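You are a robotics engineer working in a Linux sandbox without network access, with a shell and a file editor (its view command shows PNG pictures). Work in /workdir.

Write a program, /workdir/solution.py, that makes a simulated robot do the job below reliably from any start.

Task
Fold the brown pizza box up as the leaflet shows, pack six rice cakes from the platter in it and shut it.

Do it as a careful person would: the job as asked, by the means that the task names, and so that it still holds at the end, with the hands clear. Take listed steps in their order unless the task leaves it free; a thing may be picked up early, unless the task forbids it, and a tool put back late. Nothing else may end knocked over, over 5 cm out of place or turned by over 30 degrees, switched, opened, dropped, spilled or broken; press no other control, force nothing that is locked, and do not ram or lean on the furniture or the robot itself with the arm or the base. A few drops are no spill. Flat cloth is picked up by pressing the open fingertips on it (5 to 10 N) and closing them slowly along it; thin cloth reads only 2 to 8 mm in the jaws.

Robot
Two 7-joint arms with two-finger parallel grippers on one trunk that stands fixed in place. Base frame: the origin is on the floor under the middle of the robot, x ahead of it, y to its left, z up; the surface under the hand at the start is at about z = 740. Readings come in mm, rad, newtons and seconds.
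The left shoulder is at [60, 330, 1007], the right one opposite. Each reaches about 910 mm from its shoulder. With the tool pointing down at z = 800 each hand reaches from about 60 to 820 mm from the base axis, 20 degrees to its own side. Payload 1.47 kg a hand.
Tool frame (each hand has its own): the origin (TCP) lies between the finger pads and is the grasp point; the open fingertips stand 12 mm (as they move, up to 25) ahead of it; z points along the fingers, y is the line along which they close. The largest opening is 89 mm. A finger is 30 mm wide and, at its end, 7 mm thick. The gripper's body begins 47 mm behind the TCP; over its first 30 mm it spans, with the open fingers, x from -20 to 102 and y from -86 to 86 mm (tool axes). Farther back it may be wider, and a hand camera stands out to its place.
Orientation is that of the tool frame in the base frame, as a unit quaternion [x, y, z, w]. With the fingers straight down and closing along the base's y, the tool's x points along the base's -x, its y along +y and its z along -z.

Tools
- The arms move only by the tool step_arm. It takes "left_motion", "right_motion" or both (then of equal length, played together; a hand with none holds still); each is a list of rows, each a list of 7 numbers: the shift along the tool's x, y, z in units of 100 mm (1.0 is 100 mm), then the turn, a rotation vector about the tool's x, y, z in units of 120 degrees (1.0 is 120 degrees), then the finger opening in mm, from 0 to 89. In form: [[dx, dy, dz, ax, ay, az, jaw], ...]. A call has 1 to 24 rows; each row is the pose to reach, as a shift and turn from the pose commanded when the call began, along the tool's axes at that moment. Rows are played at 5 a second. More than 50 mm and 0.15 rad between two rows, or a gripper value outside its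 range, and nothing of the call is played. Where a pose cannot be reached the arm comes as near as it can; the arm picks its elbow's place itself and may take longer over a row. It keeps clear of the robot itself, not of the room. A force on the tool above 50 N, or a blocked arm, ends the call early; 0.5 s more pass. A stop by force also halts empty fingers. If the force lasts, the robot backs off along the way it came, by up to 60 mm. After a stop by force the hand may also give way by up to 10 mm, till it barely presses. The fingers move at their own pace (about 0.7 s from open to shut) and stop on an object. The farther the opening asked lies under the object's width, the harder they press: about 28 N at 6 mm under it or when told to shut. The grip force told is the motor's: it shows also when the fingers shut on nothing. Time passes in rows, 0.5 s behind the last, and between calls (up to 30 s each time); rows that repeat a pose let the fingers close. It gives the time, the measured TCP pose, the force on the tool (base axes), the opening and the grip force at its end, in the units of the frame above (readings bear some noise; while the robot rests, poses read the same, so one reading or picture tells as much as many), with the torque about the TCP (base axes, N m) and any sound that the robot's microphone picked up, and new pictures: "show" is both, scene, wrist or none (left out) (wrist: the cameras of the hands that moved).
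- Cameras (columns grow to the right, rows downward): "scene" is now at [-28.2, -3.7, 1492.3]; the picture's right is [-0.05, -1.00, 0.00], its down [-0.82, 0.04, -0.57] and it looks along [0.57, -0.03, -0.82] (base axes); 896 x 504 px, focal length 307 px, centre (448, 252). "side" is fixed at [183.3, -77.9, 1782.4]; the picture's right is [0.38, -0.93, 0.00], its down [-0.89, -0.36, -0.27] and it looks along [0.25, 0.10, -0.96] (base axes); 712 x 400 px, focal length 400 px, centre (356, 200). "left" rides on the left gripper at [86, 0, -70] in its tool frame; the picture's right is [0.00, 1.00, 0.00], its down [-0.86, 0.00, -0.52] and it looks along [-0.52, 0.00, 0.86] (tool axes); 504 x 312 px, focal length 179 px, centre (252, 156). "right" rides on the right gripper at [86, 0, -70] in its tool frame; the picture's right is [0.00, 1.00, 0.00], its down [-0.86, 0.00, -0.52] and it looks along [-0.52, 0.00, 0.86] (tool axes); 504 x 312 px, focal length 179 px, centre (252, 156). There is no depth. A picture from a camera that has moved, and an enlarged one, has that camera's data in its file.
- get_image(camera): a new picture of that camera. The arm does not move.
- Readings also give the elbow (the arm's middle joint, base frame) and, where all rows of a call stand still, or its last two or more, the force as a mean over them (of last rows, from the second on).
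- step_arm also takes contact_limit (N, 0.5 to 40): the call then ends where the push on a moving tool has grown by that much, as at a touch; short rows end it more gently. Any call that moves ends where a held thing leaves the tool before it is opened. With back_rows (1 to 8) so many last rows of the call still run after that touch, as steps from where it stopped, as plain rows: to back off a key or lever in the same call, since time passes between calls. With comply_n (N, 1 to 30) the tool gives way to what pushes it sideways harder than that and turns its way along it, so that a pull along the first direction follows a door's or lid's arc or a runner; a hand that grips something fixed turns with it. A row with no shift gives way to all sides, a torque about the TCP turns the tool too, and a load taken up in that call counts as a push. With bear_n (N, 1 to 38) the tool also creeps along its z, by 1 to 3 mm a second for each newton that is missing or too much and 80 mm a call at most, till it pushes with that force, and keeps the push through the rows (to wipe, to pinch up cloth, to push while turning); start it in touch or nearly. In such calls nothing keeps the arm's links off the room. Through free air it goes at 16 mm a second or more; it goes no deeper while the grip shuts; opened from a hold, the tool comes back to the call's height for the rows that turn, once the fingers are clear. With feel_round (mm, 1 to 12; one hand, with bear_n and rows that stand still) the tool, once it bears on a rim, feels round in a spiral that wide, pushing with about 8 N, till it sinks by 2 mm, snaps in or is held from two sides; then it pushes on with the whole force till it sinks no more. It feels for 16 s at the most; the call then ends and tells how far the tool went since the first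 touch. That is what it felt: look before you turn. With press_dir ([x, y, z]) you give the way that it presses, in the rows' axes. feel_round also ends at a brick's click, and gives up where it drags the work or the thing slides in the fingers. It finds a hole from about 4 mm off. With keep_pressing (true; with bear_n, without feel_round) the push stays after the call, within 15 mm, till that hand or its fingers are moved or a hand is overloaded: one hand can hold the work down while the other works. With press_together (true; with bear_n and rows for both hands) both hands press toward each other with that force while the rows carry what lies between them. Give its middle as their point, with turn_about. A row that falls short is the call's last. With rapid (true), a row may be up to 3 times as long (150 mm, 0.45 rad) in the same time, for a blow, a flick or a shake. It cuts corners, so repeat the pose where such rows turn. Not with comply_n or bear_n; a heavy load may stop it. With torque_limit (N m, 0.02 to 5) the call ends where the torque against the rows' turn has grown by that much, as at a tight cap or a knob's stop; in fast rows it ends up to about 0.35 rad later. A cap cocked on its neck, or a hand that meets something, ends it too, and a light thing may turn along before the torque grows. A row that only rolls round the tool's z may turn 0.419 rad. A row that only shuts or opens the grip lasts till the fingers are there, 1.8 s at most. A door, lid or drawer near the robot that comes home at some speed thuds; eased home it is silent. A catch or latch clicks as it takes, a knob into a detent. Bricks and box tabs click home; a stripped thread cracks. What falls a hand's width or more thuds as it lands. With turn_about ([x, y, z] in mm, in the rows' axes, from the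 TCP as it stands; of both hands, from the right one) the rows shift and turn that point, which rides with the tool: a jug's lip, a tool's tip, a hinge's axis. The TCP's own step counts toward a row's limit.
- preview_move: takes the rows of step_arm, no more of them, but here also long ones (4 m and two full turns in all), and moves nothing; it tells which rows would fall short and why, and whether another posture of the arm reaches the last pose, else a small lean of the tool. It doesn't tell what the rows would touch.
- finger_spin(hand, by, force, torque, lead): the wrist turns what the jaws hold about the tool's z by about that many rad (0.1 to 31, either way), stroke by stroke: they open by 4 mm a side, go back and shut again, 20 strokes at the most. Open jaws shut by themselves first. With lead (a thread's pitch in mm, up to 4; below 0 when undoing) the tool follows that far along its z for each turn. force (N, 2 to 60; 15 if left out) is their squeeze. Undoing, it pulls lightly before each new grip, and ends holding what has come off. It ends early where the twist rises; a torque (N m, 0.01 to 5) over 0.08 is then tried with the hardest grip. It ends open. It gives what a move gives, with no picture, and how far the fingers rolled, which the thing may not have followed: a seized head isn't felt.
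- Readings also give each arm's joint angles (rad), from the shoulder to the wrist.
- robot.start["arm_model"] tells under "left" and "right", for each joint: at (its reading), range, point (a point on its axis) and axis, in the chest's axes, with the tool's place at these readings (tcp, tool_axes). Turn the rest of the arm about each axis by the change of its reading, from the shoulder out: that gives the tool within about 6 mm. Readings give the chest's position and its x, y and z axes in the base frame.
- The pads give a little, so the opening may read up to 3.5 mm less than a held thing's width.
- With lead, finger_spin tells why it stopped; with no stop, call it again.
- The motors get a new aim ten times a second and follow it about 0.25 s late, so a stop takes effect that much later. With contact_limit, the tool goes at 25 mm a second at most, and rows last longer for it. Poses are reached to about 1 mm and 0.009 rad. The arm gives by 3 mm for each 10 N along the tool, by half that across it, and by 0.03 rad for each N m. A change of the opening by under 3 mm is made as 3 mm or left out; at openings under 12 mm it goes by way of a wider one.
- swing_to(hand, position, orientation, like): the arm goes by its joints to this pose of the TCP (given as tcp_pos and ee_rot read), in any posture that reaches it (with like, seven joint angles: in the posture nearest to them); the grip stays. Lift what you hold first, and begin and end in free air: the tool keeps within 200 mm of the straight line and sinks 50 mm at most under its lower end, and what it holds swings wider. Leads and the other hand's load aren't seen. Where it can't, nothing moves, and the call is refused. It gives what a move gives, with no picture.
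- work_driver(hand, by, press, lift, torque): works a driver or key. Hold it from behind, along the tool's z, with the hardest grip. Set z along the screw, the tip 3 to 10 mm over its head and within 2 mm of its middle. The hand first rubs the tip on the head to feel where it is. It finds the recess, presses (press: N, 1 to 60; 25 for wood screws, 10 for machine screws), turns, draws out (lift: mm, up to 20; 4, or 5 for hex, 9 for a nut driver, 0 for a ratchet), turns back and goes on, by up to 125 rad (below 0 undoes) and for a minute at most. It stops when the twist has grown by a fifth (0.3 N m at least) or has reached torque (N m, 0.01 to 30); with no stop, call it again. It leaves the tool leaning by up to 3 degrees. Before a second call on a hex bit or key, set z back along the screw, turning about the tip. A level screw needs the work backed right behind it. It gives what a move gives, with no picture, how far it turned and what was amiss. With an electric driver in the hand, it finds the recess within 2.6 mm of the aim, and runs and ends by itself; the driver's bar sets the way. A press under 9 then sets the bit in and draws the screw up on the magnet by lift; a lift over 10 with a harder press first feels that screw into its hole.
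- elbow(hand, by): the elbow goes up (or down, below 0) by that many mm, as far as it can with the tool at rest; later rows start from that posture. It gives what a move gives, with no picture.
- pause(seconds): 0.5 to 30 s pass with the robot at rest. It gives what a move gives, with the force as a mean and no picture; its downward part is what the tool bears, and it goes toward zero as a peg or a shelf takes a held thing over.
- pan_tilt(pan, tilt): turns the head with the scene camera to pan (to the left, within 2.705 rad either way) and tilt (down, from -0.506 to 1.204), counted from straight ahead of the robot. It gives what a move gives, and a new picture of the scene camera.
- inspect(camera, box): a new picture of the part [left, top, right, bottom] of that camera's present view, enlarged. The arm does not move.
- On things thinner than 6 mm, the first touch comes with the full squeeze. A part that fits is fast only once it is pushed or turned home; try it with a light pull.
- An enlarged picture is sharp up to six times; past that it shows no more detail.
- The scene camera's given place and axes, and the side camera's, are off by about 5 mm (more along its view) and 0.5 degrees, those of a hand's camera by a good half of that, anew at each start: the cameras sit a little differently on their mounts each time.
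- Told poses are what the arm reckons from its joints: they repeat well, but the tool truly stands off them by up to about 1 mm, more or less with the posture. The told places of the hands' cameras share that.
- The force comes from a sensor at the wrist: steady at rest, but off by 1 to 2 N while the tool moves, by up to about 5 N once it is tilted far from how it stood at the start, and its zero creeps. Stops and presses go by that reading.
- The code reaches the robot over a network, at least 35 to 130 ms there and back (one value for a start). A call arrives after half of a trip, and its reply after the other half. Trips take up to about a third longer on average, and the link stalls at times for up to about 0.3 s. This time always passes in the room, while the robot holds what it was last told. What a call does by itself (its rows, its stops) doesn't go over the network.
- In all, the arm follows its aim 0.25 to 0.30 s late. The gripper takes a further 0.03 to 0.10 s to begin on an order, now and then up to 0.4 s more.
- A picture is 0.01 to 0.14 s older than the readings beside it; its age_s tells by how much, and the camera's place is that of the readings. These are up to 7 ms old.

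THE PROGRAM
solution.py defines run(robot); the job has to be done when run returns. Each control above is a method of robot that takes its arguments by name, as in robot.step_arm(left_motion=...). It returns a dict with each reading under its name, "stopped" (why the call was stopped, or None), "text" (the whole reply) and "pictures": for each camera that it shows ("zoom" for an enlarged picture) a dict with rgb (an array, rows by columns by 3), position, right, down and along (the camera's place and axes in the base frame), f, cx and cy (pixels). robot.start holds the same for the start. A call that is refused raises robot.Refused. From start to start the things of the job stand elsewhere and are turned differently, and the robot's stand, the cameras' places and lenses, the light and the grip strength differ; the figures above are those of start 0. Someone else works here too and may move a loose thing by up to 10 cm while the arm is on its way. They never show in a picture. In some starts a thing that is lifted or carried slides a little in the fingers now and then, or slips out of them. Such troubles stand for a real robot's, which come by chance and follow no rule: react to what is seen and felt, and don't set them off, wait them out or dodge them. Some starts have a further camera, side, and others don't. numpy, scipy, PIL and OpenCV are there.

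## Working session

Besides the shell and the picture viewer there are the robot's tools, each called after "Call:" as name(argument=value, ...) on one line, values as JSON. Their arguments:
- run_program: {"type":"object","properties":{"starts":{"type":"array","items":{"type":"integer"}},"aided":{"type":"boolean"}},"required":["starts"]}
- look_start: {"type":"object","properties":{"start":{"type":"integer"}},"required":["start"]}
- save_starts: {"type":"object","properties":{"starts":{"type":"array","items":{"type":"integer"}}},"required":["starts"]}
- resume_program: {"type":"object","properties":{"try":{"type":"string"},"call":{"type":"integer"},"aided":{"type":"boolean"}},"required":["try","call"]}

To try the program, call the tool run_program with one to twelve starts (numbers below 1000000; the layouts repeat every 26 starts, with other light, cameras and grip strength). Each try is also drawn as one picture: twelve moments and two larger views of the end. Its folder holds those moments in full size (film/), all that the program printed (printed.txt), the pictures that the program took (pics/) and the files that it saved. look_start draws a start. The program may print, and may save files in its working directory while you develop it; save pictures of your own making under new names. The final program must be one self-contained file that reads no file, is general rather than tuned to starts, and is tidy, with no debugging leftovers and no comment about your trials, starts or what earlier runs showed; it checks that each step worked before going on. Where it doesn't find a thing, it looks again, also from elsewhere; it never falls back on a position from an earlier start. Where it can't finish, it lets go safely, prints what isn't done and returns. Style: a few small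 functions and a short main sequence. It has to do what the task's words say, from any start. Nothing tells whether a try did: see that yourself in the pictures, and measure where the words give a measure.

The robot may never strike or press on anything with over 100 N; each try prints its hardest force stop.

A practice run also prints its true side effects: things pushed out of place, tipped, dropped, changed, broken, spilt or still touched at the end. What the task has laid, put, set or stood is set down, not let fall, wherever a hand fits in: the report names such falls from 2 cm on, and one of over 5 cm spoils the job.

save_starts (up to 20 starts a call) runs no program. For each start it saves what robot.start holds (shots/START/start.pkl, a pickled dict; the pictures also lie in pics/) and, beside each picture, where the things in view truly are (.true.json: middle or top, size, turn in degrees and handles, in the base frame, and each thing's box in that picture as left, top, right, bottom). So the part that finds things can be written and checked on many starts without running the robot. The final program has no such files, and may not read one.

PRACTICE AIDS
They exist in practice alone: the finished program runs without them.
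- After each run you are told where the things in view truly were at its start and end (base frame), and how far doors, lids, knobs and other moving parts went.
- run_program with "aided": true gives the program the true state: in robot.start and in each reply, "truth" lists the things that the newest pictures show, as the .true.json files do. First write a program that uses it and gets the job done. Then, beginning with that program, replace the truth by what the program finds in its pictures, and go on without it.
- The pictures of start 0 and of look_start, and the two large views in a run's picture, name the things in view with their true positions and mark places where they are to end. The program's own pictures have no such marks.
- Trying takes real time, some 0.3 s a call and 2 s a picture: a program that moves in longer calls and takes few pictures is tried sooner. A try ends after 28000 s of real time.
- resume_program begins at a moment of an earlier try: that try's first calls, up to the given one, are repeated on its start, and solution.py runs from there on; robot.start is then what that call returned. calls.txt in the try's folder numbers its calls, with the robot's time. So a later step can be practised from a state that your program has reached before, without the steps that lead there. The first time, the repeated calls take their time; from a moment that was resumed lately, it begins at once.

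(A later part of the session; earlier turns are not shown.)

```bash
cd /workdir/dev; cat p1_model.py p2_see.py
```

```text
"""Folds the pizza box, packs six rice cakes in it and shuts it.

The box is modelled as a tree of hinged panels and fitted to its outline in the pictures. Its
own axes are u (away from the robot), v (towards the lid) and w (up), in mm; angles are in
degrees. One hand holds the card down while the other bends a panel past its angle, so that it
springs back to where it belongs. Every step is checked in new pictures and repeated if need be.
"""
import re
from collections import namedtuple
from contextlib import suppress

import cv2
import numpy as np
from numpy.linalg import norm
from scipy.ndimage import gaussian_filter1d, map_coordinates
from scipy.optimize import least_squares
from scipy.spatial.distance import cdist
from scipy.spatial.transform import Rotation

X, Y, Z = np.eye(3)
HANDS = {"left": 1, "right": -1}
CAMERAS = (*HANDS, "scene")
TABLE = 740.0
CARD = 3.0
CAKE_TOP = TABLE + 31.5
CAKE_PLACES = [(u, v) for u in (-49, 0, 49) for v in (38, -32)]


class Trouble(Exception):
    """Something went otherwise than planned."""


def vec(*values):
    return np.array(values, float)


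def unit(v):
    return v / norm(v, axis=-1, keepdims=True)


def turn(axis, degrees):
    return Rotation.from_rotvec(axis * np.radians(degrees))


def matrix(axis, degrees=1):
    return cv2.Rodrigues(axis * np.radians(degrees))[0]


def span(a, b, step=8):
    return np.linspace(a, b, int(np.ceil(abs(b - a) / step)) + 1)


def ramp(x, low, high, at_low, at_high):
    return np.interp(x, [low, high], [at_low, at_high])


def grid(xs, ys, z):
    return np.stack(np.meshgrid(xs, ys, z, indexing="ij"), -1)[:, :, 0]


# ---------------------------------------------------------------- The box

def mirrored(outline):
    return [(-u, v) for u, v in outline[::-1]]


def symmetric(*half):
    return [*half, *mirrored(half)]


SIDE = [(86.5, -88), (136.5, -88), (136.5, 88), (86.5, 88)]
FRONT_EAR = [(89.5, -147), (124, -147), (134, -127), (134, -88), (89.5, -88)]
BACK_EAR = [(89.5, 88), (134, 88), (134, 124), (124, 144), (89.5, 144)]
WING = [(82, 147.5), (90.5, 149.7), (98.5, 155.5), (107.5, 165.7), (116, 179), (124, 192), (124, 289), (82, 305)]
Panel = namedtuple("Panel", "parent pivot axis outline")
PANELS = {
    "floor": Panel(None, 91.5 * Y, -X, symmetric((86.5, -91.5), (86.5, 91.5))),
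    "near_wall": Panel("floor", -86.5 * X, Y, mirrored(SIDE)),
    "far_wall": Panel("floor", 86.5 * X, -Y, SIDE),
    "near_front_ear": Panel("near_wall", -88 * Y, -X, mirrored(FRONT_EAR)),
    "far_front_ear": Panel("far_wall", -88 * Y, -X, FRONT_EAR),
    "near_back_ear": Panel("near_wall", 88 * Y, X, mirrored(BACK_EAR)),
    "far_back_ear": Panel("far_wall", 88 * Y, X, BACK_EAR),
    "front_wall": Panel("floor", -91.5 * Y, -X, symmetric((87, -141.5), (87, -91.5))),
    "wall_top": Panel("front_wall", -141.5 * Y, -X, symmetric((83, -148.5), (83, -141.5))),
    "inner_wall": Panel("wall_top", -148.5 * Y, -X, symmetric((81, -195.5), (83, -148.5))),
    "back_wall": Panel(None, 91.5 * Y, X, symmetric((86.5, 91.5), (86.5, 141.5))),
    "lid": Panel("back_wall", 141.5 * Y, X, symmetric((82, 141.5), (82, 314))),
    "near_wing": Panel("lid", -82 * X, Y, mirrored(WING)),
    "far_wing": Panel("lid", 82 * X, -Y, WING),
    "flap": Panel("lid", 314 * Y, X, symmetric((77, 314), (65.5, 354))),
}


class Box(dict):
    """x, y and yaw of the floor's middle, and the angle of each panel at its crease."""

    def __missing__(self, name):
        return 0.0

    def but(self, **changes):
        return Box(self, **changes)

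    def frame(self, name=None):
        if name is None:
            return matrix(Z, self["yaw"]), vec(self["x"], self["y"], TABLE + CARD / 2)
        panel = PANELS[name]
        R, t = self.frame(panel.parent)
        bend = matrix(panel.axis, self[name])
        return R @ bend, t + R @ (panel.pivot - bend @ panel.pivot)

    def frames(self):
        return tuple(map(np.array, zip(*map(self.frame, PANELS))))

    def at(self, u, v, w=0, on=None):
        """Where a point of the flat blank is now, if it is carried by the panel `on`."""
        R, t = self.frame(on)
        return R @ vec(u, v, w) + t

    def way(self, u, v, w=0, on=None):
        return self.frame(on)[0] @ vec(u, v, w)

    def tool(self, camera, towards=0, lean=0):
        return tool(camera + self["yaw"], towards + self["yaw"], lean)

    def holds(self, cake):
        return np.abs((cake[:2] - self.at(0, 0)[:2]) @ self.frame()[0][:2, :2]).max() < 80

    def front_locked(self):
        return self["front_wall"] > 80


# ---------------------------------------------------------------- Seeing

class View:
    """A picture with its camera."""

    def __init__(self, camera, picture):
        self.camera, self.f, self.centre = camera, picture["f"], vec(picture["cx"], picture["cy"]) - 0.5
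        self.told = vec(*picture["position"]), vec(picture["right"], picture["down"], picture["along"])
        self.rgb = np.moveaxis(cv2.GaussianBlur(picture["rgb"].astype(np.float32), (0, 0), 0.6) + 8, 2, 0)
        red, green, blue = self.rgb
        self.tint, self.light = np.log(red / blue), np.log(red + green + blue + 20)
        self.red = np.clip(np.log(red / green), 0, 0.6)

    def mount(self, error):
        """Corrects the camera's told place by a shift and a turn in its own axes."""
        self.eye = self.told[0] + error[:3] @ self.told[1]
        self.axes = matrix(error[3:]) @ self.told[1]
        return self

    def tune(self, card):
        """Works out how brown each pixel is, from the tint that this camera gives to the card."""
        self.warmth = self.rgb[0] - self.rgb[2] * np.exp(card - 0.34)
        self.brown = np.clip((self.tint - card + 0.25) / 0.16, 0, 1) * np.clip(self.warmth / 8 - 0.5, 0, 1)
        return self

    def depth(self, points):
        return np.maximum((points - self.eye) @ self.axes[2], 1)

    def pixel(self, points):
        return self.centre + self.f * ((points - self.eye) @ self.axes[:2].T) / self.depth(points)[..., None]

    def contains(self, pixels):
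        return (np.abs(pixels - self.centre) < self.centre - 4).all(-1)

    def shows(self, points):
        """Whether points are in the picture and not behind the camera's own hand."""
        pixels = self.pixel(points)
        right, down = np.moveaxis(pixels - self.centre, -1, 0) / self.f
        hand = (self.camera in HANDS) & (down > np.interp(np.abs(right), [0.08, 0.13, 0.4, 0.8], [0.07, 0.27, 0.55, 0.65]))
        return (self.depth(points) > 40) & self.contains(pixels) & ~hand

    def read(self, layer, pixels):
        return map_coordinates(layer, np.moveaxis(pixels[..., ::-1], -1, 0), order=1, mode="nearest")

    def contrast(self, layer, inside, outside):
        """By how much a layer is higher at the first points than at the second, up to a limit."""
        rise = self.read(layer, self.pixel(inside)) - self.read(layer, self.pixel(outside))
        return np.clip(rise, -0.25, 0.25) * self.shows(outside)

    def across(self, points, along):
        """The direction across lines in the picture, and the step in space for one pixel that way."""
        side = unit(np.cross(points - self.eye, along))
        way = unit(side @ self.axes[:2].T)
        return way, side / (way * (self.pixel(points + side) - self.pixel(points))).sum(-1, keepdims=True)


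class Marks(namedtuple("Marks", "panel place along")):
    """Places on the rims of panels, with the rim's direction there."""

    def only(self, chosen):
        return Marks(*(column[chosen] for column in self))

    def placed(self, frames):
        R, t = frames[0][self.panel], frames[1][self.panel]
        return np.einsum("nij,nj->ni", R, self.place) + t, np.einsum("nij,nj->ni", R, self.along)

    def shown(self, frames, view):
        return self.only(view.shows(self.placed(frames)[0]))


def rim_marks():
    rows = []
    for index, panel in enumerate(PANELS.values()):
        corners = np.array(panel.outline)
        for a, b in zip(corners, np.roll(corners, -1, 0)):
            count = round(norm(b - a) / 6)
            places = [a + (b - a) * (k + 0.5) / count for k in range(count)]
            rows += [(index, (*place, w), (*unit(b - a), 0)) for place in places for w in (-CARD / 2, CARD / 2)]
    return Marks(*map(np.array, zip(*rows)))


RIM = rim_marks()
MOUNT_SLACK = np.outer([1, 1, 2], [2, 2, 3, 0.3, 0.3, 0.3])
Match = namedtuple("Match", "marks way target noise tried")


def first_hit(frames, eye, points):
    """How far along the rays from the eye (0) through the points (1) they meet card."""
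    nearest = np.full(len(points), np.inf)
    for panel, R, t in zip(PANELS.values(), *frames):
        corners = np.array(panel.outline)
        outward = unit(np.roll(corners, -1, 0) - corners) @ [[0, -1, 0], [1, 0, 0]]
        normals = np.vstack([outward, Z, -Z]) @ R.T
        room = np.r_[(outward[:, :2] * corners).sum(1), CARD / 2, CARD / 2] + normals @ (t - eye)
        rate = (points - eye) @ normals.T + 1e-9
        enter = np.where(rate < 0, room / rate, 0).max(1)
        leave = np.where(rate > 0, room / rate, np.inf).min(1)
        nearest = np.where(enter < leave, np.minimum(nearest, enter), nearest)
    return nearest


def on_outline(frames, view, marks):
    """The marks that lie on the box's outline in a view, all running the same way round it."""
    points, along = marks.placed(frames)
    step = view.across(points, along)[1]
    card = np.isfinite([first_hit(frames, view.eye, points + k * step) for k in (-5, -2, -0.1, 0.1, 2, 5)])
    forward, backward = card[:3].all(0) & ~card[3:].any(0), card[3:].all(0) & ~card[:3].any(0)
    return Marks(marks.panel, marks.place, marks.along * np.where(backward, -1, 1)[:, None]).only(forward | backward)


def match_outline(frames, view, reach):
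    """For each mark on the outline, the place across it, within `reach` mm, where brown ends in the picture."""
    marks = on_outline(frames, view, RIM.shown(frames, view))
    points, along = marks.placed(frames)
    way, step = view.across(points, along)
    size, offsets = norm(step, axis=1), span(-24, 24, 0.5)
    line = view.pixel(points)[:, None] + way[:, None] * offsets[:, None]
    brown = gaussian_filter1d(view.read(view.brown, line), 1.5)
    fall = -gaussian_filter1d(view.read(view.warmth, line), 1.5, order=1)
    ends = (np.roll(brown, 6, 1) > 0.6) & (np.roll(brown, -6, 1) < 0.4)
    score = np.where(ends & (np.abs(offsets) < np.minimum(20, 1.5 + reach / size)[:, None]), fall, 0)
    rows, best = np.arange(len(score)), score.argmax(1)
    before, peak, after = (fall[rows, best + k] for k in (-1, 0, 1))
    found = (score[rows, best] > 0.3) & (peak > before) & (peak > after)
    target = (line[rows, best] * way).sum(1) + (after - before) / (4 * (2 * peak - before - after) + 1e-9)
    return Match(marks.only(found), way[found], target[found], (0.5 + 0.6 / size)[found], len(found))


def fit(guess, views, mounts=None):
    """Fits the box, and the cameras' mounts if given, to its outline. Also tells how much of that agrees in each view."""
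    slack = dict(x=8, y=8, yaw=3, **{name: 4 for name in PANELS if abs(guess[name]) > 3})

    def unpack(values):
        if mounts:
            mounts.update(zip(CAMERAS, values[len(slack):].reshape(MOUNT_SLACK.shape) * MOUNT_SLACK))
            for view in views:
                view.mount(mounts[view.camera])
        return guess.but(**{name: guess[name] + value * slack[name] for name, value in zip(slack, values)})

    def misses(values):
        frames = unpack(values).frames()
        return [((view.pixel(match.marks.placed(frames)[0]) * match.way).sum(1) - match.target) / match.noise
                for view, match in zip(views, matches)]

    values = np.zeros(len(slack) + MOUNT_SLACK.size * bool(mounts))
    for reach in (14, 7, 3, 2):
        matches = [match_outline(unpack(values).frames(), view, reach) for view in views]
        values = least_squares(lambda v: np.concatenate([*misses(v), 3 * v]), values, loss="cauchy", f_scale=reach / 3, max_nfev=8).x
    return unpack(values), [(np.abs(miss) < 1.5).sum() / max(60, match.tried) for miss, match in zip(misses(values), matches)]


def search(guess, views, reach):
    """The place within `reach` mm of a guess at which the box's outline best parts brown from other colours."""
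    shifts = grid(span(-reach, reach, 12), span(-reach, reach, 12), 0).reshape(-1, 1, 3)

    def best_shift(box):
        frames, score = box.frames(), 0
        for view in views:
            points, along = on_outline(frames, view, RIM).only(np.s_[::4]).placed(frames)
            step = 10 * unit(view.across(points, along)[1])
            score += view.contrast(view.tint, points - step + shifts, points + step + shifts).sum(1)
        x, y, _ = shifts[score.argmax(), 0]
        return score.max(), box.but(x=box["x"] + x, y=box["y"] + y)
    return max((best_shift(guess.but(yaw=guess["yaw"] + by)) for by in span(-30, 30, 5)), key=lambda found: found[0])[1]


def edge_support(box, view):
    """How much of the rim in sight lies on edges in the picture, less a share of the rest. No edge counts twice."""
    frames = box.frames()
    points, along = RIM.shown(frames, view).placed(frames)
    sight = first_hit(frames, view.eye, points) > 0.995
    pixels, way = view.pixel(points[sight]), view.across(points[sight], along[sight])[0]
    line = pixels[:, None] + way[:, None] * span(-2.5, 2.5, 1)[:, None]
    rises = [np.abs(values[:, 2:] - values[:, :-2]).max(1) for values in (view.read(view.light, line), view.read(view.tint, line))]
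    on_edge = np.minimum(np.hypot(*rises) / 0.15, 1) * view.read(view.brown, line).max(1)
    return ((on_edge - 0.4) / np.exp(-cdist(pixels, pixels, "sqeuclidean") / 18).sum(1)).sum()


def fold_reached(box, views, before, after):
    """The box at that stage of a fold, between two sets of angles, which the edges in the pictures support best."""
    first = next(iter(after))
    rates = {name: (after[name] - before[name]) / max(10, after[first] - before[first]) for name in after} | {first: 1}
    stages = [box.but(**{name: after[name] + rates[name] * by for name in after})
              for by in np.arange(6, min(0, before[first]) - after[first] - 4, -3)]
    return max(stages, key=lambda stage: sum(edge_support(stage, view) for view in views))


def card_tint(box, view):
    points = box.at(0, 0) + grid(span(-75, 75, 15), span(-180, 300, 15), 0) @ box.frame()[0].T
    return np.percentile(view.read(view.tint, view.pixel(points)) * view.shows(points), 75)


def table_edge(box, views):
    """The x of the table's near edge, where its pale top ends."""
    points = grid(span(160, box["x"] - 60, 1), box["y"] + span(-350, 450, 10), TABLE)
    score = sum(view.contrast(view.light, points + k * X, points - k * X).sum(1) for view in views for k in (1.5, 3, 6))
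    return points[score.argmax(), 0, 0]


def cakes_in(view, middle):
    """x, y and yaw of the cakes around a place, the clearest first: each has a red sticker with white all round it."""
    points = grid(middle[0] + span(-270, 270, 1), middle[1] + span(-310, 310, 1), CAKE_TOP)
    pixels, radius = view.pixel(points), np.hypot(*np.mgrid[-27:28, -27:28])
    red, brown, light = (view.read(layer, pixels) for layer in (view.red, view.brown, view.light))
    light = cv2.GaussianBlur(light, (0, 0), 1.5)

    def ring(inner, outer):
        band = (radius >= inner) & (radius < outer)
        return band / band.sum()
    sticker = cv2.filter2D(red, -1, ring(0, 11) - ring(12, 17))
    darkest = cv2.erode(light * view.contains(pixels), np.uint8(ring(14, 17) > 0))
    white = (cv2.filter2D(brown, -1, ring(14, 18)) < 0.35) & (darkest > np.percentile(view.light, 90) - 0.7)
    peaks = (sticker > 0.075) & (sticker == cv2.dilate(sticker, np.ones((31, 31)))) & white
    by_x, by_y = np.gradient(light)
    sides = np.minimum(np.hypot(by_x, by_y), 0.03) * np.exp(4j * np.arctan2(by_y, by_x))
    return [vec(*points[i, j, :2], np.angle(sides[i - 27:i + 28, j - 27:j + 28][radius > 16].sum(), deg=True) / 4)
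            for i, j in sorted(np.argwhere(peaks[27:-27, 27:-27]) + 27, key=lambda peak: -sticker[tuple(peak)])]


def apart(a, b):
    return norm(a[:2] - b[:2])


def find_cakes(views, middle):
    cakes = []
    for cake in (cake for view in views for cake in cakes_in(view, middle)):
        if all(apart(cake, other) > 36 for other in cakes):
            cakes.append(cake)
    return cakes
```

```bash
cd /workdir/dev; cat p3_rig.py
```

```text
# ---------------------------------------------------------------- Moving the hands

Pose = namedtuple("Pose", "p R jaw")


def tool(camera, towards=0, lean=0):
    """Fingers down, the camera on the side `camera`, the hand leaning `towards` by `lean`."""
    return turn(matrix(Z, towards) @ Y, lean) * turn(Z, camera - 180) * turn(Y, 180)


def tip_at(point, R, jaw=0, x=0, y=0):
    """The pose that brings the spot (x, y) in the plane of the fingertips to a point."""
    length = np.interp(jaw, [0, 15, 30, 45, 60, 75, 89], [24.2, 24.9, 24.8, 23.4, 20.7, 17, 12.1])
    return Pose(point - R.apply([x, y, length]), R, jaw)


def touch(point, R, direction=-Z):
    """The pose in which the closed fingertips, coming along `direction`, just touch a point."""
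    x, y, _ = np.tanh(8 * R.inv().apply(direction))
    return tip_at(point, R, 0, 15 * x, 7 * y)


def shifted(pose, by):
    return pose._replace(p=pose.p + by)


def opened(pose, jaw):
    return pose._replace(jaw=jaw)


def drawn_back(pose, by):
    return shifted(pose, -by * pose.R.apply(Z))


def raised_to(pose, height):
    return shifted(pose, Z * max(0, TABLE + height - pose.p[2]))


def off_table(pose):
    lowest = min(pose.R.apply([x, y, 24.2])[2] for x in (-15, 15) for y in (-7, 7))
    return raised_to(pose, 1.2 - lowest)


def from_shoulder(hand, point):
    return point - vec(60, 330 * HANDS[hand], 1007)


def within_reach(hand, pose):
    """Leans the hand about its fingertips, as far as its wrist is too near to the shoulder."""
    along = pose.R.apply(Z)
    arm = from_shoulder(hand, pose.p - 247 * along)
    lean = turn(unit(np.cross(Z, arm)), np.degrees(max(0, 245 - norm(arm)) / 260))
    return Pose(pose.p + 24 * (along - lean.apply(along)), lean * pose.R, pose.jaw)


def filled_in(way, step):
    """A pose for each row along a way."""
    path = []
    for a, b in zip(way, way[1:]):
        spin = (a.R.inv() * b.R).as_rotvec()
        shares = np.linspace(0, 1, 2 + int(max(norm(b.p - a.p) / step, norm(spin) / 0.145) - 1e-6))[1:]
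        path += [Pose(a.p + (b.p - a.p) * share, a.R * Rotation.from_rotvec(spin * share), b.jaw) for share in shares]
    return path


def row(start, pose):
    back = start.R.inv()
    return [*back.apply(pose.p - start.p) / 100, *(back * pose.R).as_rotvec() / np.radians(120), float(pose.jaw)]


class Rig:
    """The robot, the poses last asked of its hands, and what it has found out about its cameras and the table."""

    def __init__(self, robot):
        self.robot, self.last = robot, robot.start
        self.aim = {hand: self.pose(hand) for hand in HANDS}
        self.holding, self.clicks = set(), 0
        self.tints, self.mounts = dict.fromkeys(CAMERAS, 0.5), dict.fromkeys(CAMERAS, np.zeros(6))
        self.edge, self.platter, self.packed = None, [], []

    def pose(self, hand):
        jaw = np.clip(self.last[hand + "_gripper_width"], 0, 89)
        return Pose(vec(*self.last[hand + "_tcp_pos"]), Rotation.from_quat(self.last[hand + "_ee_rot"]), jaw)

    def force(self, hand):
        return vec(*self.last[hand + "_wrist_force"])

    def grip(self, hand):
        return self.last[hand + "_grip_force"]

    def views(self, *cameras):
        pictures = {camera: self.robot.get_image(camera=camera)["pictures"][camera] for camera in cameras}
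        return [View(camera, pictures[camera]).mount(self.mounts[camera]).tune(self.tints[camera]) for camera in cameras]

    def wait(self, seconds):
        self.last = self.robot.pause(seconds=seconds)

    def go(self, hand, *way, step=45, **limit):
        """Leads a hand through poses, by `step` mm a row at most. False tells that a contact_limit stopped it."""
        self.holding.discard(hand)
        return self.follow({hand: [within_reach(hand, pose) for pose in way]}, step, limit)

    def both(self, left, right, step=45, **limit):
        self.holding.clear()
        return self.follow({hand: [within_reach(hand, pose) for pose in way] for hand, way in zip(HANDS, (left, right))}, step, limit)

    def follow(self, ways, step, limit):
        paths = {hand: filled_in([self.aim[hand], *way], step) for hand, way in ways.items()}
        played = min(24, max(map(len, paths.values())))
        parts = {hand: (path + path[-1:] * played)[:played] for hand, path in paths.items()}
        rows = {hand + "_motion": [row(self.aim[hand], pose) for pose in part] for hand, part in parts.items()}
        self.last = self.robot.step_arm(**rows, **limit)
        self.clicks += "click" in self.last["text"]
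        self.aim.update({hand: part[-1] for hand, part in parts.items()})
        wanted, stopped = dict(self.aim), self.last["stopped"]
        for hand in HANDS:
            if stopped or (hand in paths and norm(self.pose(hand).p - wanted[hand].p) > 4 + 0.8 * norm(self.force(hand))):
                self.aim[hand] = opened(self.pose(hand), wanted[hand].jaw)
        if not stopped:
            rest = {hand: path[played:] for hand, path in paths.items() if path[played:]}
        elif "left the tool" in stopped:
            played = int(re.search(r"row (\d+)", stopped)[1])
            rest = {hand: paths.get(hand, [])[played:] or [wanted[hand]] for hand in HANDS}
        elif limit:
            return False
        else:
            raise Trouble(stopped)
        return not rest or self.follow(rest, step, limit)

    def swing(self, hand, pose):
        """Goes to a pose in the posture with the elbow up."""
        x, y, _ = from_shoulder(hand, pose.p)
        bearing = np.arctan2(y, x)
        camera = turn(Z, -np.degrees(bearing)).apply(pose.R.apply(X))
        like = vec(-HANDS[hand] * bearing, 0, 0, 1.7, 0, 1.4, np.arctan2(camera[1], camera[0]))
        self.last = self.robot.swing_to(hand=hand, position=pose.p.tolist(), orientation=pose.R.as_quat().tolist(), like=like.tolist())
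        self.aim[hand] = opened(pose, self.aim[hand].jaw)


def look(rig, box, **angles):
    """Updates the box from new pictures. The angles named are those just aimed at; they are measured."""
    views = rig.views(*(camera for camera in CAMERAS if camera not in rig.holding))
    guess = box.but(**angles)
    for reach in (0, 110):
        found, shares = fit(search(guess, views, reach) if reach else guess, views)
        if angles:
            guess = fold_reached(found, views, box, angles)
            found, shares = fit(guess, views)
        if max(shares) > 0.4:
            box.update({name: found[name] for name in ("x", "y", "yaw", *angles)})
            return
    raise Trouble("the box is not to be seen")


def hover(rig, box, hand):
    """Takes a hand up to where its camera overlooks the box, and unwinds the arm if need be."""
    side = HANDS[hand]
    v, lean = (340, 22) if hand == "left" and box.front_locked() else (130 * side, 8)
    above = Pose(box.at(15, v, 220), box.tool(0, 90 * side, lean), 0)
    rig.go(hand, raised_to(rig.aim[hand], 110), above)
    shoulder = np.abs(rig.last[hand + "_joint angles"][:2])
    if shoulder[0] > (2.5 if hand == "left" else 1.6) or shoulder[1] > 1.15:
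        rig.go(hand, shifted(above, 60 * Z))
        with suppress(rig.robot.Refused):
            rig.swing(hand, rig.aim[hand])
        rig.go(hand, above)


def come_down(rig, hand, pose, height=85):
    """Goes across at a clear height and then down to a pose."""
    rig.go(hand, raised_to(rig.aim[hand], height), raised_to(pose, height), pose)


def bear(rig, hand, point, R, newtons):
    """Presses on a point from just above it, by degrees until the force is there, and stays so."""
    free = rig.force(hand)
    give = 0.45 * Z + 0.13 * unit(from_shoulder(hand, point) * [1, 1, 0])
    rig.go(hand, touch(point, R), touch(point - 0.6 * newtons * give, R), step=7)
    for _ in range(3):
        missing = newtons - (rig.force(hand) - free)[2]
        if missing > 2.5:
            rig.go(hand, shifted(rig.aim[hand], -min(16, missing) * give), step=6)
    rig.holding.add(hand)


def press(rig, hand, point, R, newtons):
    come_down(rig, hand, touch(point + 8 * Z, R), 90)
    bear(rig, hand, point, R, newtons)


def release(rig, box):
    for hand in list(rig.holding):
        hover(rig, box, hand)


def hold(rig, box, hand, v, newtons=22):
    """Sees to it that this hand, leaning out of the other's way, presses the floor of the box down."""
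    if hand not in rig.holding:
        release(rig, box)
        press(rig, hand, box.at(0, v, CARD / 2), box.tool(0, 90 * HANDS[hand], 37), newtons)
        look(rig, box)


def behind(box, name, u, v, R, depth, facing=0, inward=None):
    """The closed fingers at a panel's outer face, reaching `depth` past the spot (u, v) of its edge."""
    normal, along = box.way(0, 0, 1, name), R.apply(Z)
    if inward is not None and along @ normal >= 0:
        along = box.way(*inward, on=name)
    else:
        along = unit(along - max(0, along @ normal) * normal)
    return touch(box.at(u, v, -CARD / 2, name) + depth * along, R, unit(normal + facing))


def hook(rig, hand, pose, gap):
    """Slips the fingers under an edge that juts out, a small gap away from the pose in which they touch it."""
    come_down(rig, hand, drawn_back(shifted(pose, gap), 55), 95)
    rig.go(hand, shifted(pose, gap), step=25)


def overbend(rig, box, hand, pose, first, top, seconds):
    """Pushes a panel from one angle to another, dwells there and lets it spring back gently."""
    rig.go(hand, *map(pose, span(first, top, 10)), step=20)
    rig.wait(seconds)
    back = [pose(angle) for angle in span(top, top / 2 - 15, 18)]
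    rig.go(hand, *back, drawn_back(back[-1], 50))
    hover(rig, box, hand)
```

```bash
cd /workdir/dev; cat p4_steps.py
```

```text
# ---------------------------------------------------------------- Finding and placing the box

def survey(rig, box):
    """Finds the blank, the table's edge and the cakes, and how the cameras sit and take the card's colour."""
    from_afar = rig.views(*CAMERAS)
    box.update(search(Box(x=550, y=50), from_afar, 280))
    for hand, side in HANDS.items():
        above = vec(min(box["x"], 600), box["y"] + 30 + 150 * side, TABLE + 190)
        rig.swing(hand, Pose(above, tool(0, 180 - 40 * side, 28), 89))
    close = rig.views(*CAMERAS)
    rig.tints = {view.camera: card_tint(box, view) for view in close}
    views = [view.tune(rig.tints[view.camera]) for view in close + from_afar]
    found, shares = fit(box, views, rig.mounts)
    box.update(found)
    rig.edge, rig.platter = table_edge(box, views), find_cakes(views, box.at(0, -320))
    return min(shares[:2]) > 0.55 and len(rig.platter) >= 4


def pull_blank(rig, box, goal):
    """The open fingers draw the blank along by its far edge, which also squares it."""
    def spot(b, gap, height):
        return tip_at(b.at(135.3 + gap, 68, height - CARD / 2), b.tool(1, 180, 30), 89, -15)
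    hover(rig, goal, "right")
    rig.go("left", spot(box, 15, 70), spot(box, 15, 25))
    rig.go("left", spot(box, 15, -1), step=13)
    rig.go("left", spot(goal, 0, -1), spot(goal, 8, 0), spot(goal, 8, 40), step=20)
    hover(rig, goal, "left")


def slide_tray(rig, box, goal):
    """Pinches the near wall, or the front wall once that is locked, and slides the tray by it."""
    hand, spot, camera = ("right", (0, -88), 0) if box.front_locked() else ("left", (-87, 20), 90)

    def grip(b, jaw, height=15):
        return tip_at(b.at(*spot, height), b.tool(camera), jaw)
    release(rig, box)
    come_down(rig, hand, grip(box, 36))
    rig.go(hand, opened(grip(box, 36), 0), grip(box, 0), grip(goal, 0), grip(goal, 0), step=16)
    rig.go(hand, opened(grip(goal, 0), 26), grip(goal, 26, 75))
    hover(rig, goal, hand)


def bring(rig, box, shove, **place):
    """Moves the box to a place unless it is there, and makes sure of it."""
    def there():
        return all(abs(box[name] - value) < (2.5 if name == "yaw" else 7) for name, value in place.items())
    if not there():
        shove(rig, box, box.but(**place))
        box.update(place)
        look(rig, box)
    if not there():
        raise Trouble("the box did not come along")


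def bring_to_edge(rig, box):
    """Flat card can't be taken off the table, so the blank's near side has to jut over the edge."""
    bring(rig, box, pull_blank, x=min(box["x"], rig.edge + 48), yaw=0)
    return True


# ---------------------------------------------------------------- Walls and ears

def start_far_wall(rig, box):
    """Holds the far wall down and tilts the rest, which leaves a gap for a finger under that wall."""
    def lifted(angle):
        R = box.tool(0, 180, 35)
        edge = box.at(86.5, -20) + turn(box.way(0, 1), angle).apply(box.way(-223, 0, -CARD / 2))
        return tip_at(edge + 15 * R.apply(Z), R, 0, 15)

    def holder(angle):
        return touch(box.at(116, 20, np.interp(angle, [0, 21, 33], [14.5, 2.5, -6.5])), box.tool(0, 90, 15))
    press(rig, "left", box.at(116, 20, CARD / 2), box.tool(0, 90, 15), 20)
    hook(rig, "right", lifted(0), box.way(-5, 0))
    rig.go("right", *map(lifted, span(0, 44, 5)), step=25)
    rig.both(right=[*map(lifted, span(44, 0, 5)), shifted(lifted(0), box.way(-5, 0))], left=map(holder, span(44, 0, 5)), step=25)
    hover(rig, box, "left")
    rig.go("right", drawn_back(rig.aim["right"], 55))
    hover(rig, box, "right")


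def fold_near_wall(rig, box):
    def pose(angle):
        R = box.tool(0, 180, ramp(angle, 55, 90, 35, 0))
        return behind(box.but(near_wall=angle), "near_wall", -136.5, -20, R, ramp(angle, 90, 130, 13, 10))
    hold(rig, box, "left", 30, 24)
    hook(rig, "right", pose(0), box.way(-5, 0))
    overbend(rig, box, "right", pose, 0, 155, 7)


def fold_far_wall(rig, box):
    def pose(angle):
        R = box.tool(0, 0, ramp(angle, 78, 90, 12, 0))
        return off_table(behind(box.but(far_wall=angle), "far_wall", 136.5, 25, R, ramp(angle, 90, 130, 13, 10)))
    hold(rig, box, "right", -35, 24)
    come_down(rig, "left", shifted(pose(17), box.way(15, 0, 60)), 105)
    rig.go("left", *(shifted(pose(17), box.way(15, 0, height)) for height in (14, 6, 2, 0)), step=25)
    overbend(rig, box, "left", pose, 17, 159, 7)


def fold_ear(rig, box, side, end):
    """Sweeps an ear in and pinches it flat on its wall. `side` is 1 for the far wall, `end` is 1 for the back."""
    def spot(inward, beyond, jaw=0, height=7):
        return tip_at(box.at(side * (86.5 - inward), end * (88 + beyond), height), box.tool(90 * end), jaw)
    hand, holder = ("left", "right") if end > 0 else ("right", "left")
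    if box["x"] < 403:
        bring(rig, box, slide_tray, x=414, yaw=0)
    hold(rig, box, holder, -40 * end)
    come_down(rig, hand, spot(-36, 48, 0, 19))
    sweep = [spot(-36, 48), spot(-10, 53), spot(15, 44), spot(27, 28), opened(spot(27, 28), 24)]
    straddle = [spot(19, 23, 24), opened(spot(19, 23, 24), 50), spot(9, 17, 50), spot(10, 3, 50)]
    pinch = [spot(13, -2, 40), spot(13, -8, 33), spot(8, -18, 23), *[spot(3, -24, 10)] * 4]
    rig.go(hand, *sweep, *straddle, *pinch, step=26)
    rig.go(hand, opened(pinch[-1], 43), spot(16, -16, 43), spot(16, -16, 43, 62), step=26)


def raise_front_wall(rig, box):
    def pose(angle):
        return behind(box.but(front_wall=angle), "inner_wall", -82, -178, box.tool(0, 180, 35), 17, box.way(0, 0.3))
    hover(rig, box, "right")
    bring(rig, box, slide_tray, x=rig.edge + 45, yaw=0)
    hold(rig, box, "left", 45)
    hook(rig, "right", pose(0), box.way(-6, 0, -3))
    rig.go("right", *map(pose, span(0, 92)), step=25)
    rig.go("right", *map(pose, span(92, 36, 14)), shifted(pose(36), box.way(-15, -15)))
    hover(rig, box, "right")


def crease_wall_top(rig, box):
    """Takes the inner wall between the fingers, as in a fork, and turns it about the front wall's upper crease."""
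    def fork(angle, jaw=7):
        bent = box.but(front_wall=box["front_wall"] - angle / 9, wall_top=angle)
        R = Rotation.from_matrix(bent.frame("wall_top")[0]) * turn(X, -90)
        return Pose(bent.at(0, -165.7 - min(1.5, angle / 20 - 3), on="wall_top"), R, jaw)
    if box["x"] < 435:
        bring(rig, box, slide_tray, x=475, yaw=0)
    hold(rig, box, "left", 45)
    first = box["wall_top"]
    come_down(rig, "right", drawn_back(fork(first, 30), 70), 135)
    rig.go("right", fork(first, 30), step=25)
    rig.go("right", fork(first), *map(fork, span(first, 100)), *[fork(100)] * 3)
    rig.go("right", *map(fork, span(100, 50)), fork(50, 24), drawn_back(fork(50, 24), 70))


def on_inner_wall(box, R, u, reach, *angles):
    """The fingertips on the inner wall, `reach` from its crease, at these angles of the front's three creases."""
    bent = box.but(**dict(zip(("front_wall", "wall_top", "inner_wall"), (*angles, 0))))
    return touch(bent.at(u, -148.5 - reach, -CARD / 2, "inner_wall"), R, bent.way(0, 0, 1, "inner_wall"))


def roll_inner_wall(rig, box):
    """The right hand lays the inner wall over, and backs the front wall while the left tucks it down and home."""
    outer, inner = box.tool(0, -90, 40), box.tool(0, 90, 40)

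    def backing(gap, height=30):
        return touch(box.at(-12, -93 - gap, height), outer, box.way(0, 1))
    hold(rig, box, "left", 45)
    raising = [(wall, ramp(wall, 30, 70, min(45, box["wall_top"]), 45)) for wall in span(min(24, box["front_wall"] - 10), 80)]
    laying = [on_inner_wall(box, outer, 24, 12, *pair) for pair in raising + [(86, 55), (90, 65), (90, 78), (90, 90), (90, 104)]]
    tucking = [on_inner_wall(box, inner, -12, ramp(angle, 20, 60, 25, 37), 90, 92, angle) for angle in span(20, 72)]
    come_down(rig, "right", drawn_back(laying[0], 50), 115)
    rig.go("right", *laying, step=14)
    rig.go("left", shifted(rig.aim["left"], 15 * Z), shifted(rig.aim["left"], 80 * Z), shifted(tucking[0], 40 * Z), step=25)
    rig.go("left", tucking[0], step=10)
    rig.go("right", shifted(rig.aim["right"], 20 * Z), backing(25, 70), backing(25), backing(0), step=20)
    rig.both(left=tucking, right=[backing(-2)], step=8)
    push_tabs_home(rig, box, backing)
    rig.both(left=[touch(box.at(-12, -68, 22), inner, box.way(0, -1))], right=[backing(15)], step=5)
    rig.both(left=[shifted(rig.aim["left"], box.way(0, 50, 80))], right=[backing(20, 90)])
    for hand in HANDS:
        hover(rig, box, hand)


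def push_tabs_home(rig, box, backing):
    """Squeezes the inner wall against the front wall, lifting a little, then draws it down till the tabs drop in."""
    def squeeze(pushes, rises):
        rig.both(left=[shifted(start, box.way(0, -push, rise)) for push, rise in zip(pushes, rises)],
                 right=[backing(-2 - push / 2, 30 - 0.4 * rise) for push, rise in zip(pushes, rises)])
    start, depth = rig.aim["left"], 0
    for deeper in (22, 27, 31):
        if norm(rig.force("left")) < 27:
            pushes, depth = span(depth, deeper, 1.9)[1:], deeper
            squeeze(pushes, np.interp(pushes, [0, 12, 31], [0, 8, 15]))
    squeeze(depth - span(1, 6, 1), span(9, -6, 3))


def seat_tabs(rig, box):
    """Presses on the wall's top if the tabs have not been heard to click."""
    if not rig.clicks:
        press(rig, "right", box.at(0, -87, 51.5), box.tool(0), 24)
        release(rig, box)
        look(rig, box)
    return True


# ---------------------------------------------------------------- The lid

def flap_corner(rig, box):
    """A place on the flap's edge that is clear of the table."""
    return min(-58, rig.edge - box.at(0, 350)[0] - 21)


def raise_lid(rig, box):
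    def pose(angle):
        u = ramp(angle, 20, 60, flap_corner(rig, box), -20)
        return behind(box.but(back_wall=angle, lid=min(angle, 9)), "flap", u, 354, box.tool(0, 90, 35), 17, inward=(0, -1))
    bring(rig, box, slide_tray, x=rig.edge + 42, y=max(-30, *(cake[1] + 162 for cake in rig.platter)), yaw=2)
    hold(rig, box, "right", 20)
    hook(rig, "left", pose(0), box.way(0, 9, -3))
    rig.go("left", *map(pose, span(0, 88, 7)), step=30)
    rig.go("left", *map(pose, span(88, 22, 11)), shifted(pose(22), box.way(0, 40, -10)))
    hover(rig, box, "left")


def start_far_wing(rig, box):
    """While the lid stands off the table, the fingers fork its far wing and bend it up."""
    def fork(angle, jaw=7):
        bent = box.but(far_wing=angle)
        return tip_at(bent.at(105, 274, on="far_wing"), Rotation.from_matrix(bent.frame("far_wing")[0]) * turn(X, 90), jaw)
    hold(rig, box, "right", 20)
    first = box["far_wing"]
    rig.go("left", drawn_back(shifted(fork(first, 34), 30 * Z), 100), drawn_back(fork(first, 34), 50))
    rig.go("left", fork(first, 34), step=25)
    rig.go("left", opened(fork(first, 34), 7), *map(fork, span(first, 88)))
    rig.go("left", fork(44), opened(fork(44), 26), drawn_back(opened(fork(44), 26), 60))
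    hover(rig, box, "left")


def on_lid(box, angle, v=228):
    return touch(box.but(back_wall=angle, lid=0).at(0, v, CARD / 2, "lid"), box.tool(0, -90, 33))


def hold_lid(rig, box):
    """Sees to it that the right hand presses the lid flat on the table, which tilts the tray up."""
    if not box["floor"]:
        rest = box["back_wall"]
        rig.go("right", raised_to(rig.aim["right"], 125), shifted(on_lid(box, rest), box.way(0, -25, 30)))
        box.update(back_wall=0, floor=23)
        rig.go("right", *(on_lid(box, angle) for angle in span(rest + 5, 3, 6)), step=20)
        bear(rig, "right", box.at(0, 228, CARD / 2), box.tool(0, -90, 33), 24)
        look(rig, box)


def let_lid_up(rig, box):
    if box["floor"]:
        box.update(back_wall=23, floor=0)
        rig.go("right", *(on_lid(box, angle, 240) for angle in span(0, 48)), step=25)
        hover(rig, box, "right")
        look(rig, box)


def wing_pose(box, name, angle):
    side = -PANELS[name].axis[1]
    facing = box.way(-0.3 * side * (angle < 90), 0)
    return behind(box.but(**{name: angle}), name, 116 * side, 292, box.tool(0, 90, 40), 16, facing, (-0.5 * side, -0.8))


def fold_far_wing(rig, box):
    def pose(angle):
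        return off_table(wing_pose(box, "far_wing", angle))
    hold_lid(rig, box)
    rig.go("left", *(shifted(pose(35), box.way(22, 5, height)) for height in (70, 14, 6, 0)), step=30)
    overbend(rig, box, "left", pose, 35, 175, 1)


def fold_near_wing(rig, box):
    def pose(angle):
        return wing_pose(box, "near_wing", angle)
    hold_lid(rig, box)
    hook(rig, "left", pose(0), box.way(0, 9, -3))
    overbend(rig, box, "left", pose, 0, 175, 1)


def fold_flap(rig, box):
    def pose(angle):
        u, depth = ramp(angle, 45, 85, flap_corner(rig, box), 0), ramp(angle, 20, 120, 17, 12)
        return behind(box.but(flap=angle), "flap", u, 354, box.tool(0, 90, 35), depth, inward=(0, -1))
    hold_lid(rig, box)
    hook(rig, "left", pose(0), box.way(0, 9, -3))
    overbend(rig, box, "left", pose, 0, 112, 0.5)


# ---------------------------------------------------------------- Packing

def look_for_cakes(rig, box):
    """All the cakes in sight from above the platter. If none is outside the box, it looks from elsewhere too."""
    platter = vec(*np.mean(rig.platter, 0)[:2], TABLE + 170)
    for shift in (-25 * X, -70 * X - 60 * Y):
        rig.go("right", Pose(platter + shift, tool(0), 0))
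        cakes = find_cakes(rig.views("right", "scene"), (platter + box.at(0, 0)) / 2)
        if not all(map(box.holds, cakes)):
            break
    return sorted(cakes, key=lambda cake: (not box.holds(cake), cake[0] - 0.3 * cake[1]))


def finger_room(box, cake, yaw, cakes):
    """Whether fingers that close across `yaw` get down beside a cake, clear of the other cakes and of the walls."""
    def clear(things, *room):
        return all((np.abs((thing - cake)[:2] @ matrix(Z, yaw)[:2, :2]) > room).any() for thing in things)
    walls = [box.at(*spot) for k in span(-88, 88) for spot in ((k, -88), (k, 88), (-88, k), (88, k))]
    return clear([other for other in cakes if other is not cake], 38, 61) and clear(walls, 20, 41)


def not_packed(rig, box, cakes):
    return [cake for cake in cakes if all(apart(cake, box.at(*place)) > 22 for place in rig.packed)]


def next_move(rig, box, cakes, misses):
    """A cake to pack, the hand's turn for it and a place; others after a miss. One that fell into the box is set down anew."""
    loose = not_packed(rig, box, cakes)
    ways = [(cake, turned) for turned in (0, 90) for cake in loose if finger_room(box, cake, cake[2] + turned, cakes)]
    ways = ways or [(cake, turned) for cake in loose if not box.holds(cake) for turned in (0, 90)]
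    places = [place for place in CAKE_PLACES if place not in rig.packed]
    if not ways or not places:
        return None
    cake, turned = ways[misses % len(ways)]
    places = [place for place in places if all(apart(box.at(*place), other) > 40 for other in loose if other is not cake)] or places
    return cake, turned, places[misses % len(places)]


def reach_cake(rig, box, cake, turned):
    """Goes over a cake, following it if it has been moved, and sinks the open fingers round it."""
    for _ in range(5):
        rig.go("right", tip_at(vec(*cake[:2], TABLE + 66), tool(cake[2] + turned), 58))
        seen = min(not_packed(rig, box, find_cakes(rig.views("right"), cake)), key=lambda other: apart(other, cake), default=None)
        if seen is None or apart(seen, cake) > 110:
            return False
        cake, moved = seen, apart(seen, cake)
        if moved < 5:
            around = opened(tip_at(vec(*cake[:2], TABLE + 13.5), tool(cake[2] + turned), 41), 58)
            return rig.go("right", shifted(around, 45 * Z), around, step=12, contact_limit=4)
    return False


def grip_gently(rig):
    """Closes a little farther each time, until the fingers bear on the cake with a few newtons."""
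    for jaw in (41, 39.5, 38, 36.5):
        rig.go("right", opened(rig.aim["right"], 48), *[opened(rig.aim["right"], jaw)] * 2)
        if rig.grip("right") > 2:
            return True
    return False


def set_down(rig, pose):
    """Lowers the cake that is held to a pose and lets go of it. False tells that it slipped out or that something is in the way."""
    rig.go("right", shifted(pose, 64 * Z), shifted(pose, 36 * Z), step=35)
    if rig.grip("right") > 1:
        rig.go("right", pose, step=12, contact_limit=4)
    down = rig.pose("right").p[2] < pose.p[2] + 14
    if down:
        rig.go("right", opened(rig.aim["right"], pose.jaw + 11))
    rig.go("right", opened(shifted(pose, 64 * Z), rig.aim["right"].jaw))
    return down


def pack_cake(rig, box, cake, turned, place):
    if not (reach_cake(rig, box, cake, turned) and grip_gently(rig)):
        rig.go("right", opened(rig.aim["right"], 58), opened(raised_to(rig.aim["right"], 105), 58))
        return False
    source = rig.aim["right"]
    target = tip_at(box.at(*place, 11.5), box.tool(0), source.jaw)
    rig.go("right", shifted(source, 64 * Z), shifted(target, 64 * Z), step=35)
    if rig.grip("right") > 1 and set_down(rig, target):
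        return True
    if rig.grip("right") > 1:
        set_down(rig, source)
    return False


def pack(rig, box):
    """Done when two of three signs agree: six were set down, six are seen in the box, none is seen outside it."""
    let_lid_up(rig, box)
    bring(rig, box, slide_tray, x=rig.edge + 100, yaw=0)
    misses = 0
    while (move := next_move(rig, box, cakes := look_for_cakes(rig, box), misses)) and misses < 4:
        if pack_cake(rig, box, *move):
            rig.packed.append(move[2])
            misses = 0
        else:
            misses += 1
    hover(rig, box, "right")
    look(rig, box)
    inside = list(filter(box.holds, find_cakes(rig.views("right", "scene"), box.at(0, 0))))
    signs = len(rig.packed) == 6, len(inside) >= 6, all(map(box.holds, cakes))
    rig.packed = [place for place in rig.packed if any(apart(box.at(*place), cake) < 22 for cake in inside)]
    return sum(signs) >= 2


# ---------------------------------------------------------------- Shutting

def swing_lid_over(rig, box):
    """Pushes the lid over by its end, while the right hand keeps the tray from sliding."""
    def pose(angle):
        lid, R = max(box["lid"] + 6, angle - 90), box.tool(0, 90, ramp(angle, 90, 180, 35, 25))
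        return behind(box.but(back_wall=angle - lid, lid=lid), "lid", 0, 314, R, ramp(angle, 16, 66, 17, 24), inward=(0, -1))
    first = max(16, box["back_wall"] + box["lid"] - 2)
    if first < 110:
        press(rig, "right", box.at(0, -88, 51.5), box.tool(0, -90, 38), 18)
    hook(rig, "left", pose(first), box.way(0, 9, -3))
    rig.go("left", *map(pose, span(first, max(first, 120), 6)), step=30)
    rig.go("right", shifted(rig.aim["right"], box.way(0, -40, 25)), at_flap(box, -160, 80), at_flap(box, -135, 86))
    rig.go("left", *map(pose, span(max(first, 120), 156, 6)), step=14)


def at_flap(box, v, height=55):
    return tip_at(box.at(0, v, height), box.tool(-90, -90, 12), 0, -15)


def tuck_flap(rig, box):
    """Sees where the box has slid to. Then the left hand lowers the lid while the right steers the flap in behind the front wall."""
    def pose(angle, v=216.5):
        bent = box.but(back_wall=90, lid=angle)
        return touch(bent.at(0, v, -CARD / 2, "lid"), box.tool(0, 90, 32), bent.way(0, 0, 1, "lid"))
    rig.go("left", pose(66, 290), pose(66, 250), step=12)
    rig.holding.add("left")
    seen = box.but(back_wall=90, lid=66)
    look(rig, seen)
    box.update(x=seen["x"], y=seen["y"], yaw=seen["yaw"])
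    rig.go("left", pose(66), pose(71), step=12)
    rig.go("right", at_flap(box, -110, 84), at_flap(box, -100, 70), at_flap(box, -90, 60), at_flap(box, -75), step=7)
    guiding = [at_flap(box, v) for v in (-75, -75, -76, -78, -82, -86, -90, -94)]
    if not rig.both(left=map(pose, span(73, 87, 2)), right=guiding, contact_limit=20):
        rig.go("left", pose(66), step=6)
        hover(rig, box, "right")
        raise Trouble("the flap did not go in")
    rig.go("right", at_flap(box, -100, 85), step=15)


def shut(rig, box):
    if box["lid"] < 78:
        swing_lid_over(rig, box)
        tuck_flap(rig, box)
    flat = tip_at(box.at(0, -79, 51.5), box.tool(-90))
    rig.go("right", shifted(flat, 32 * Z), step=25)
    rig.both(right=[flat, shifted(flat, -6 * Z)], left=[shifted(rig.aim["left"], box.way(0, 15, 30))], step=6)
    rig.wait(2)
    rig.go("right", shifted(flat, 30 * Z), step=10)
    for hand in HANDS:
        hover(rig, box, hand)
    rig.wait(3)


# ---------------------------------------------------------------- The job

def let_go(rig, box):
    """Sets down a cake that is held and takes both hands clear, the one that holds the box last."""
    for hand in sorted(HANDS, key=lambda hand: hand in rig.holding):
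        with suppress(Trouble, rig.robot.Refused):
            if 33 < rig.pose(hand).jaw < 47 and rig.grip(hand) > 1:
                rig.go(hand, shifted(rig.aim[hand], Z * (TABLE + 36 - rig.aim[hand].p[2])), step=12, contact_limit=4)
            if hand == "right" and box["floor"]:
                let_lid_up(rig, box)
            loose = opened(rig.aim[hand], min(89, rig.pose(hand).jaw + 12) if rig.aim[hand].jaw or rig.pose(hand).jaw > 1.5 else 0)
            rig.go(hand, loose, drawn_back(loose, 50), step=25)
            hover(rig, box, hand)


def fold(action, *arguments, least, **angles):
    """A step that folds, and then sees whether the first panel named has come to `least` degrees."""
    def step(rig, box):
        try:
            action(rig, box, *arguments)
            look(rig, box, **angles)
        except Trouble:
            let_go(rig, box)
            look(rig, box, **angles)
        return box[next(iter(angles))] >= least
    return step


STEPS = {
    "find the box and the cakes": survey,
    "bring the blank to the table's edge": bring_to_edge,
    "start the far side wall": fold(start_far_wall, least=7, far_wall=13),
    "fold the near side wall": fold(fold_near_wall, least=76, near_wall=86, near_front_ear=-13, near_back_ear=-13),
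    "fold the far side wall": fold(fold_far_wall, least=76, far_wall=86, far_front_ear=-13, far_back_ear=-13),
    "fold the far back ear": fold(fold_ear, 1, 1, least=80, far_back_ear=91),
    "fold the near back ear": fold(fold_ear, -1, 1, least=80, near_back_ear=92),
    "fold the far front ear": fold(fold_ear, 1, -1, least=80, far_front_ear=91),
    "fold the near front ear": fold(fold_ear, -1, -1, least=80, near_front_ear=92),
    "raise the front wall": fold(raise_front_wall, least=35, front_wall=44),
    "crease the front wall's top": fold(crease_wall_top, least=33, wall_top=47, front_wall=36),
    "roll the inner wall in": fold(roll_inner_wall, least=82, front_wall=90, wall_top=82, inner_wall=97),
    "seat its tabs": seat_tabs,
    "raise the back wall and the lid": fold(raise_lid, least=20, back_wall=28),
    "start the far wing": fold(start_far_wing, least=28, far_wing=43),
    "fold the far wing": fold(fold_far_wing, least=80, far_wing=94),
    "fold the near wing": fold(fold_near_wing, least=80, near_wing=94),
    "fold the flap": fold(fold_flap, least=35, flap=54),
    "pack six rice cakes": pack,
    "shut the lid": fold(shut, least=87, lid=92, back_wall=88),
}


def attempt(rig, box, step):
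    for _ in range(3):
        try:
            if step(rig, box):
                return True
        except (Trouble, rig.robot.Refused):
            let_go(rig, box)
            with suppress(Trouble):
                look(rig, box)
    return False


def run(robot):
    rig, box = Rig(robot), Box()
    todo = list(STEPS)
    while todo and attempt(rig, box, STEPS[todo[0]]):
        todo.pop(0)
    if todo:
        let_go(rig, box)
        print("Not done:", "; ".join(todo))
```

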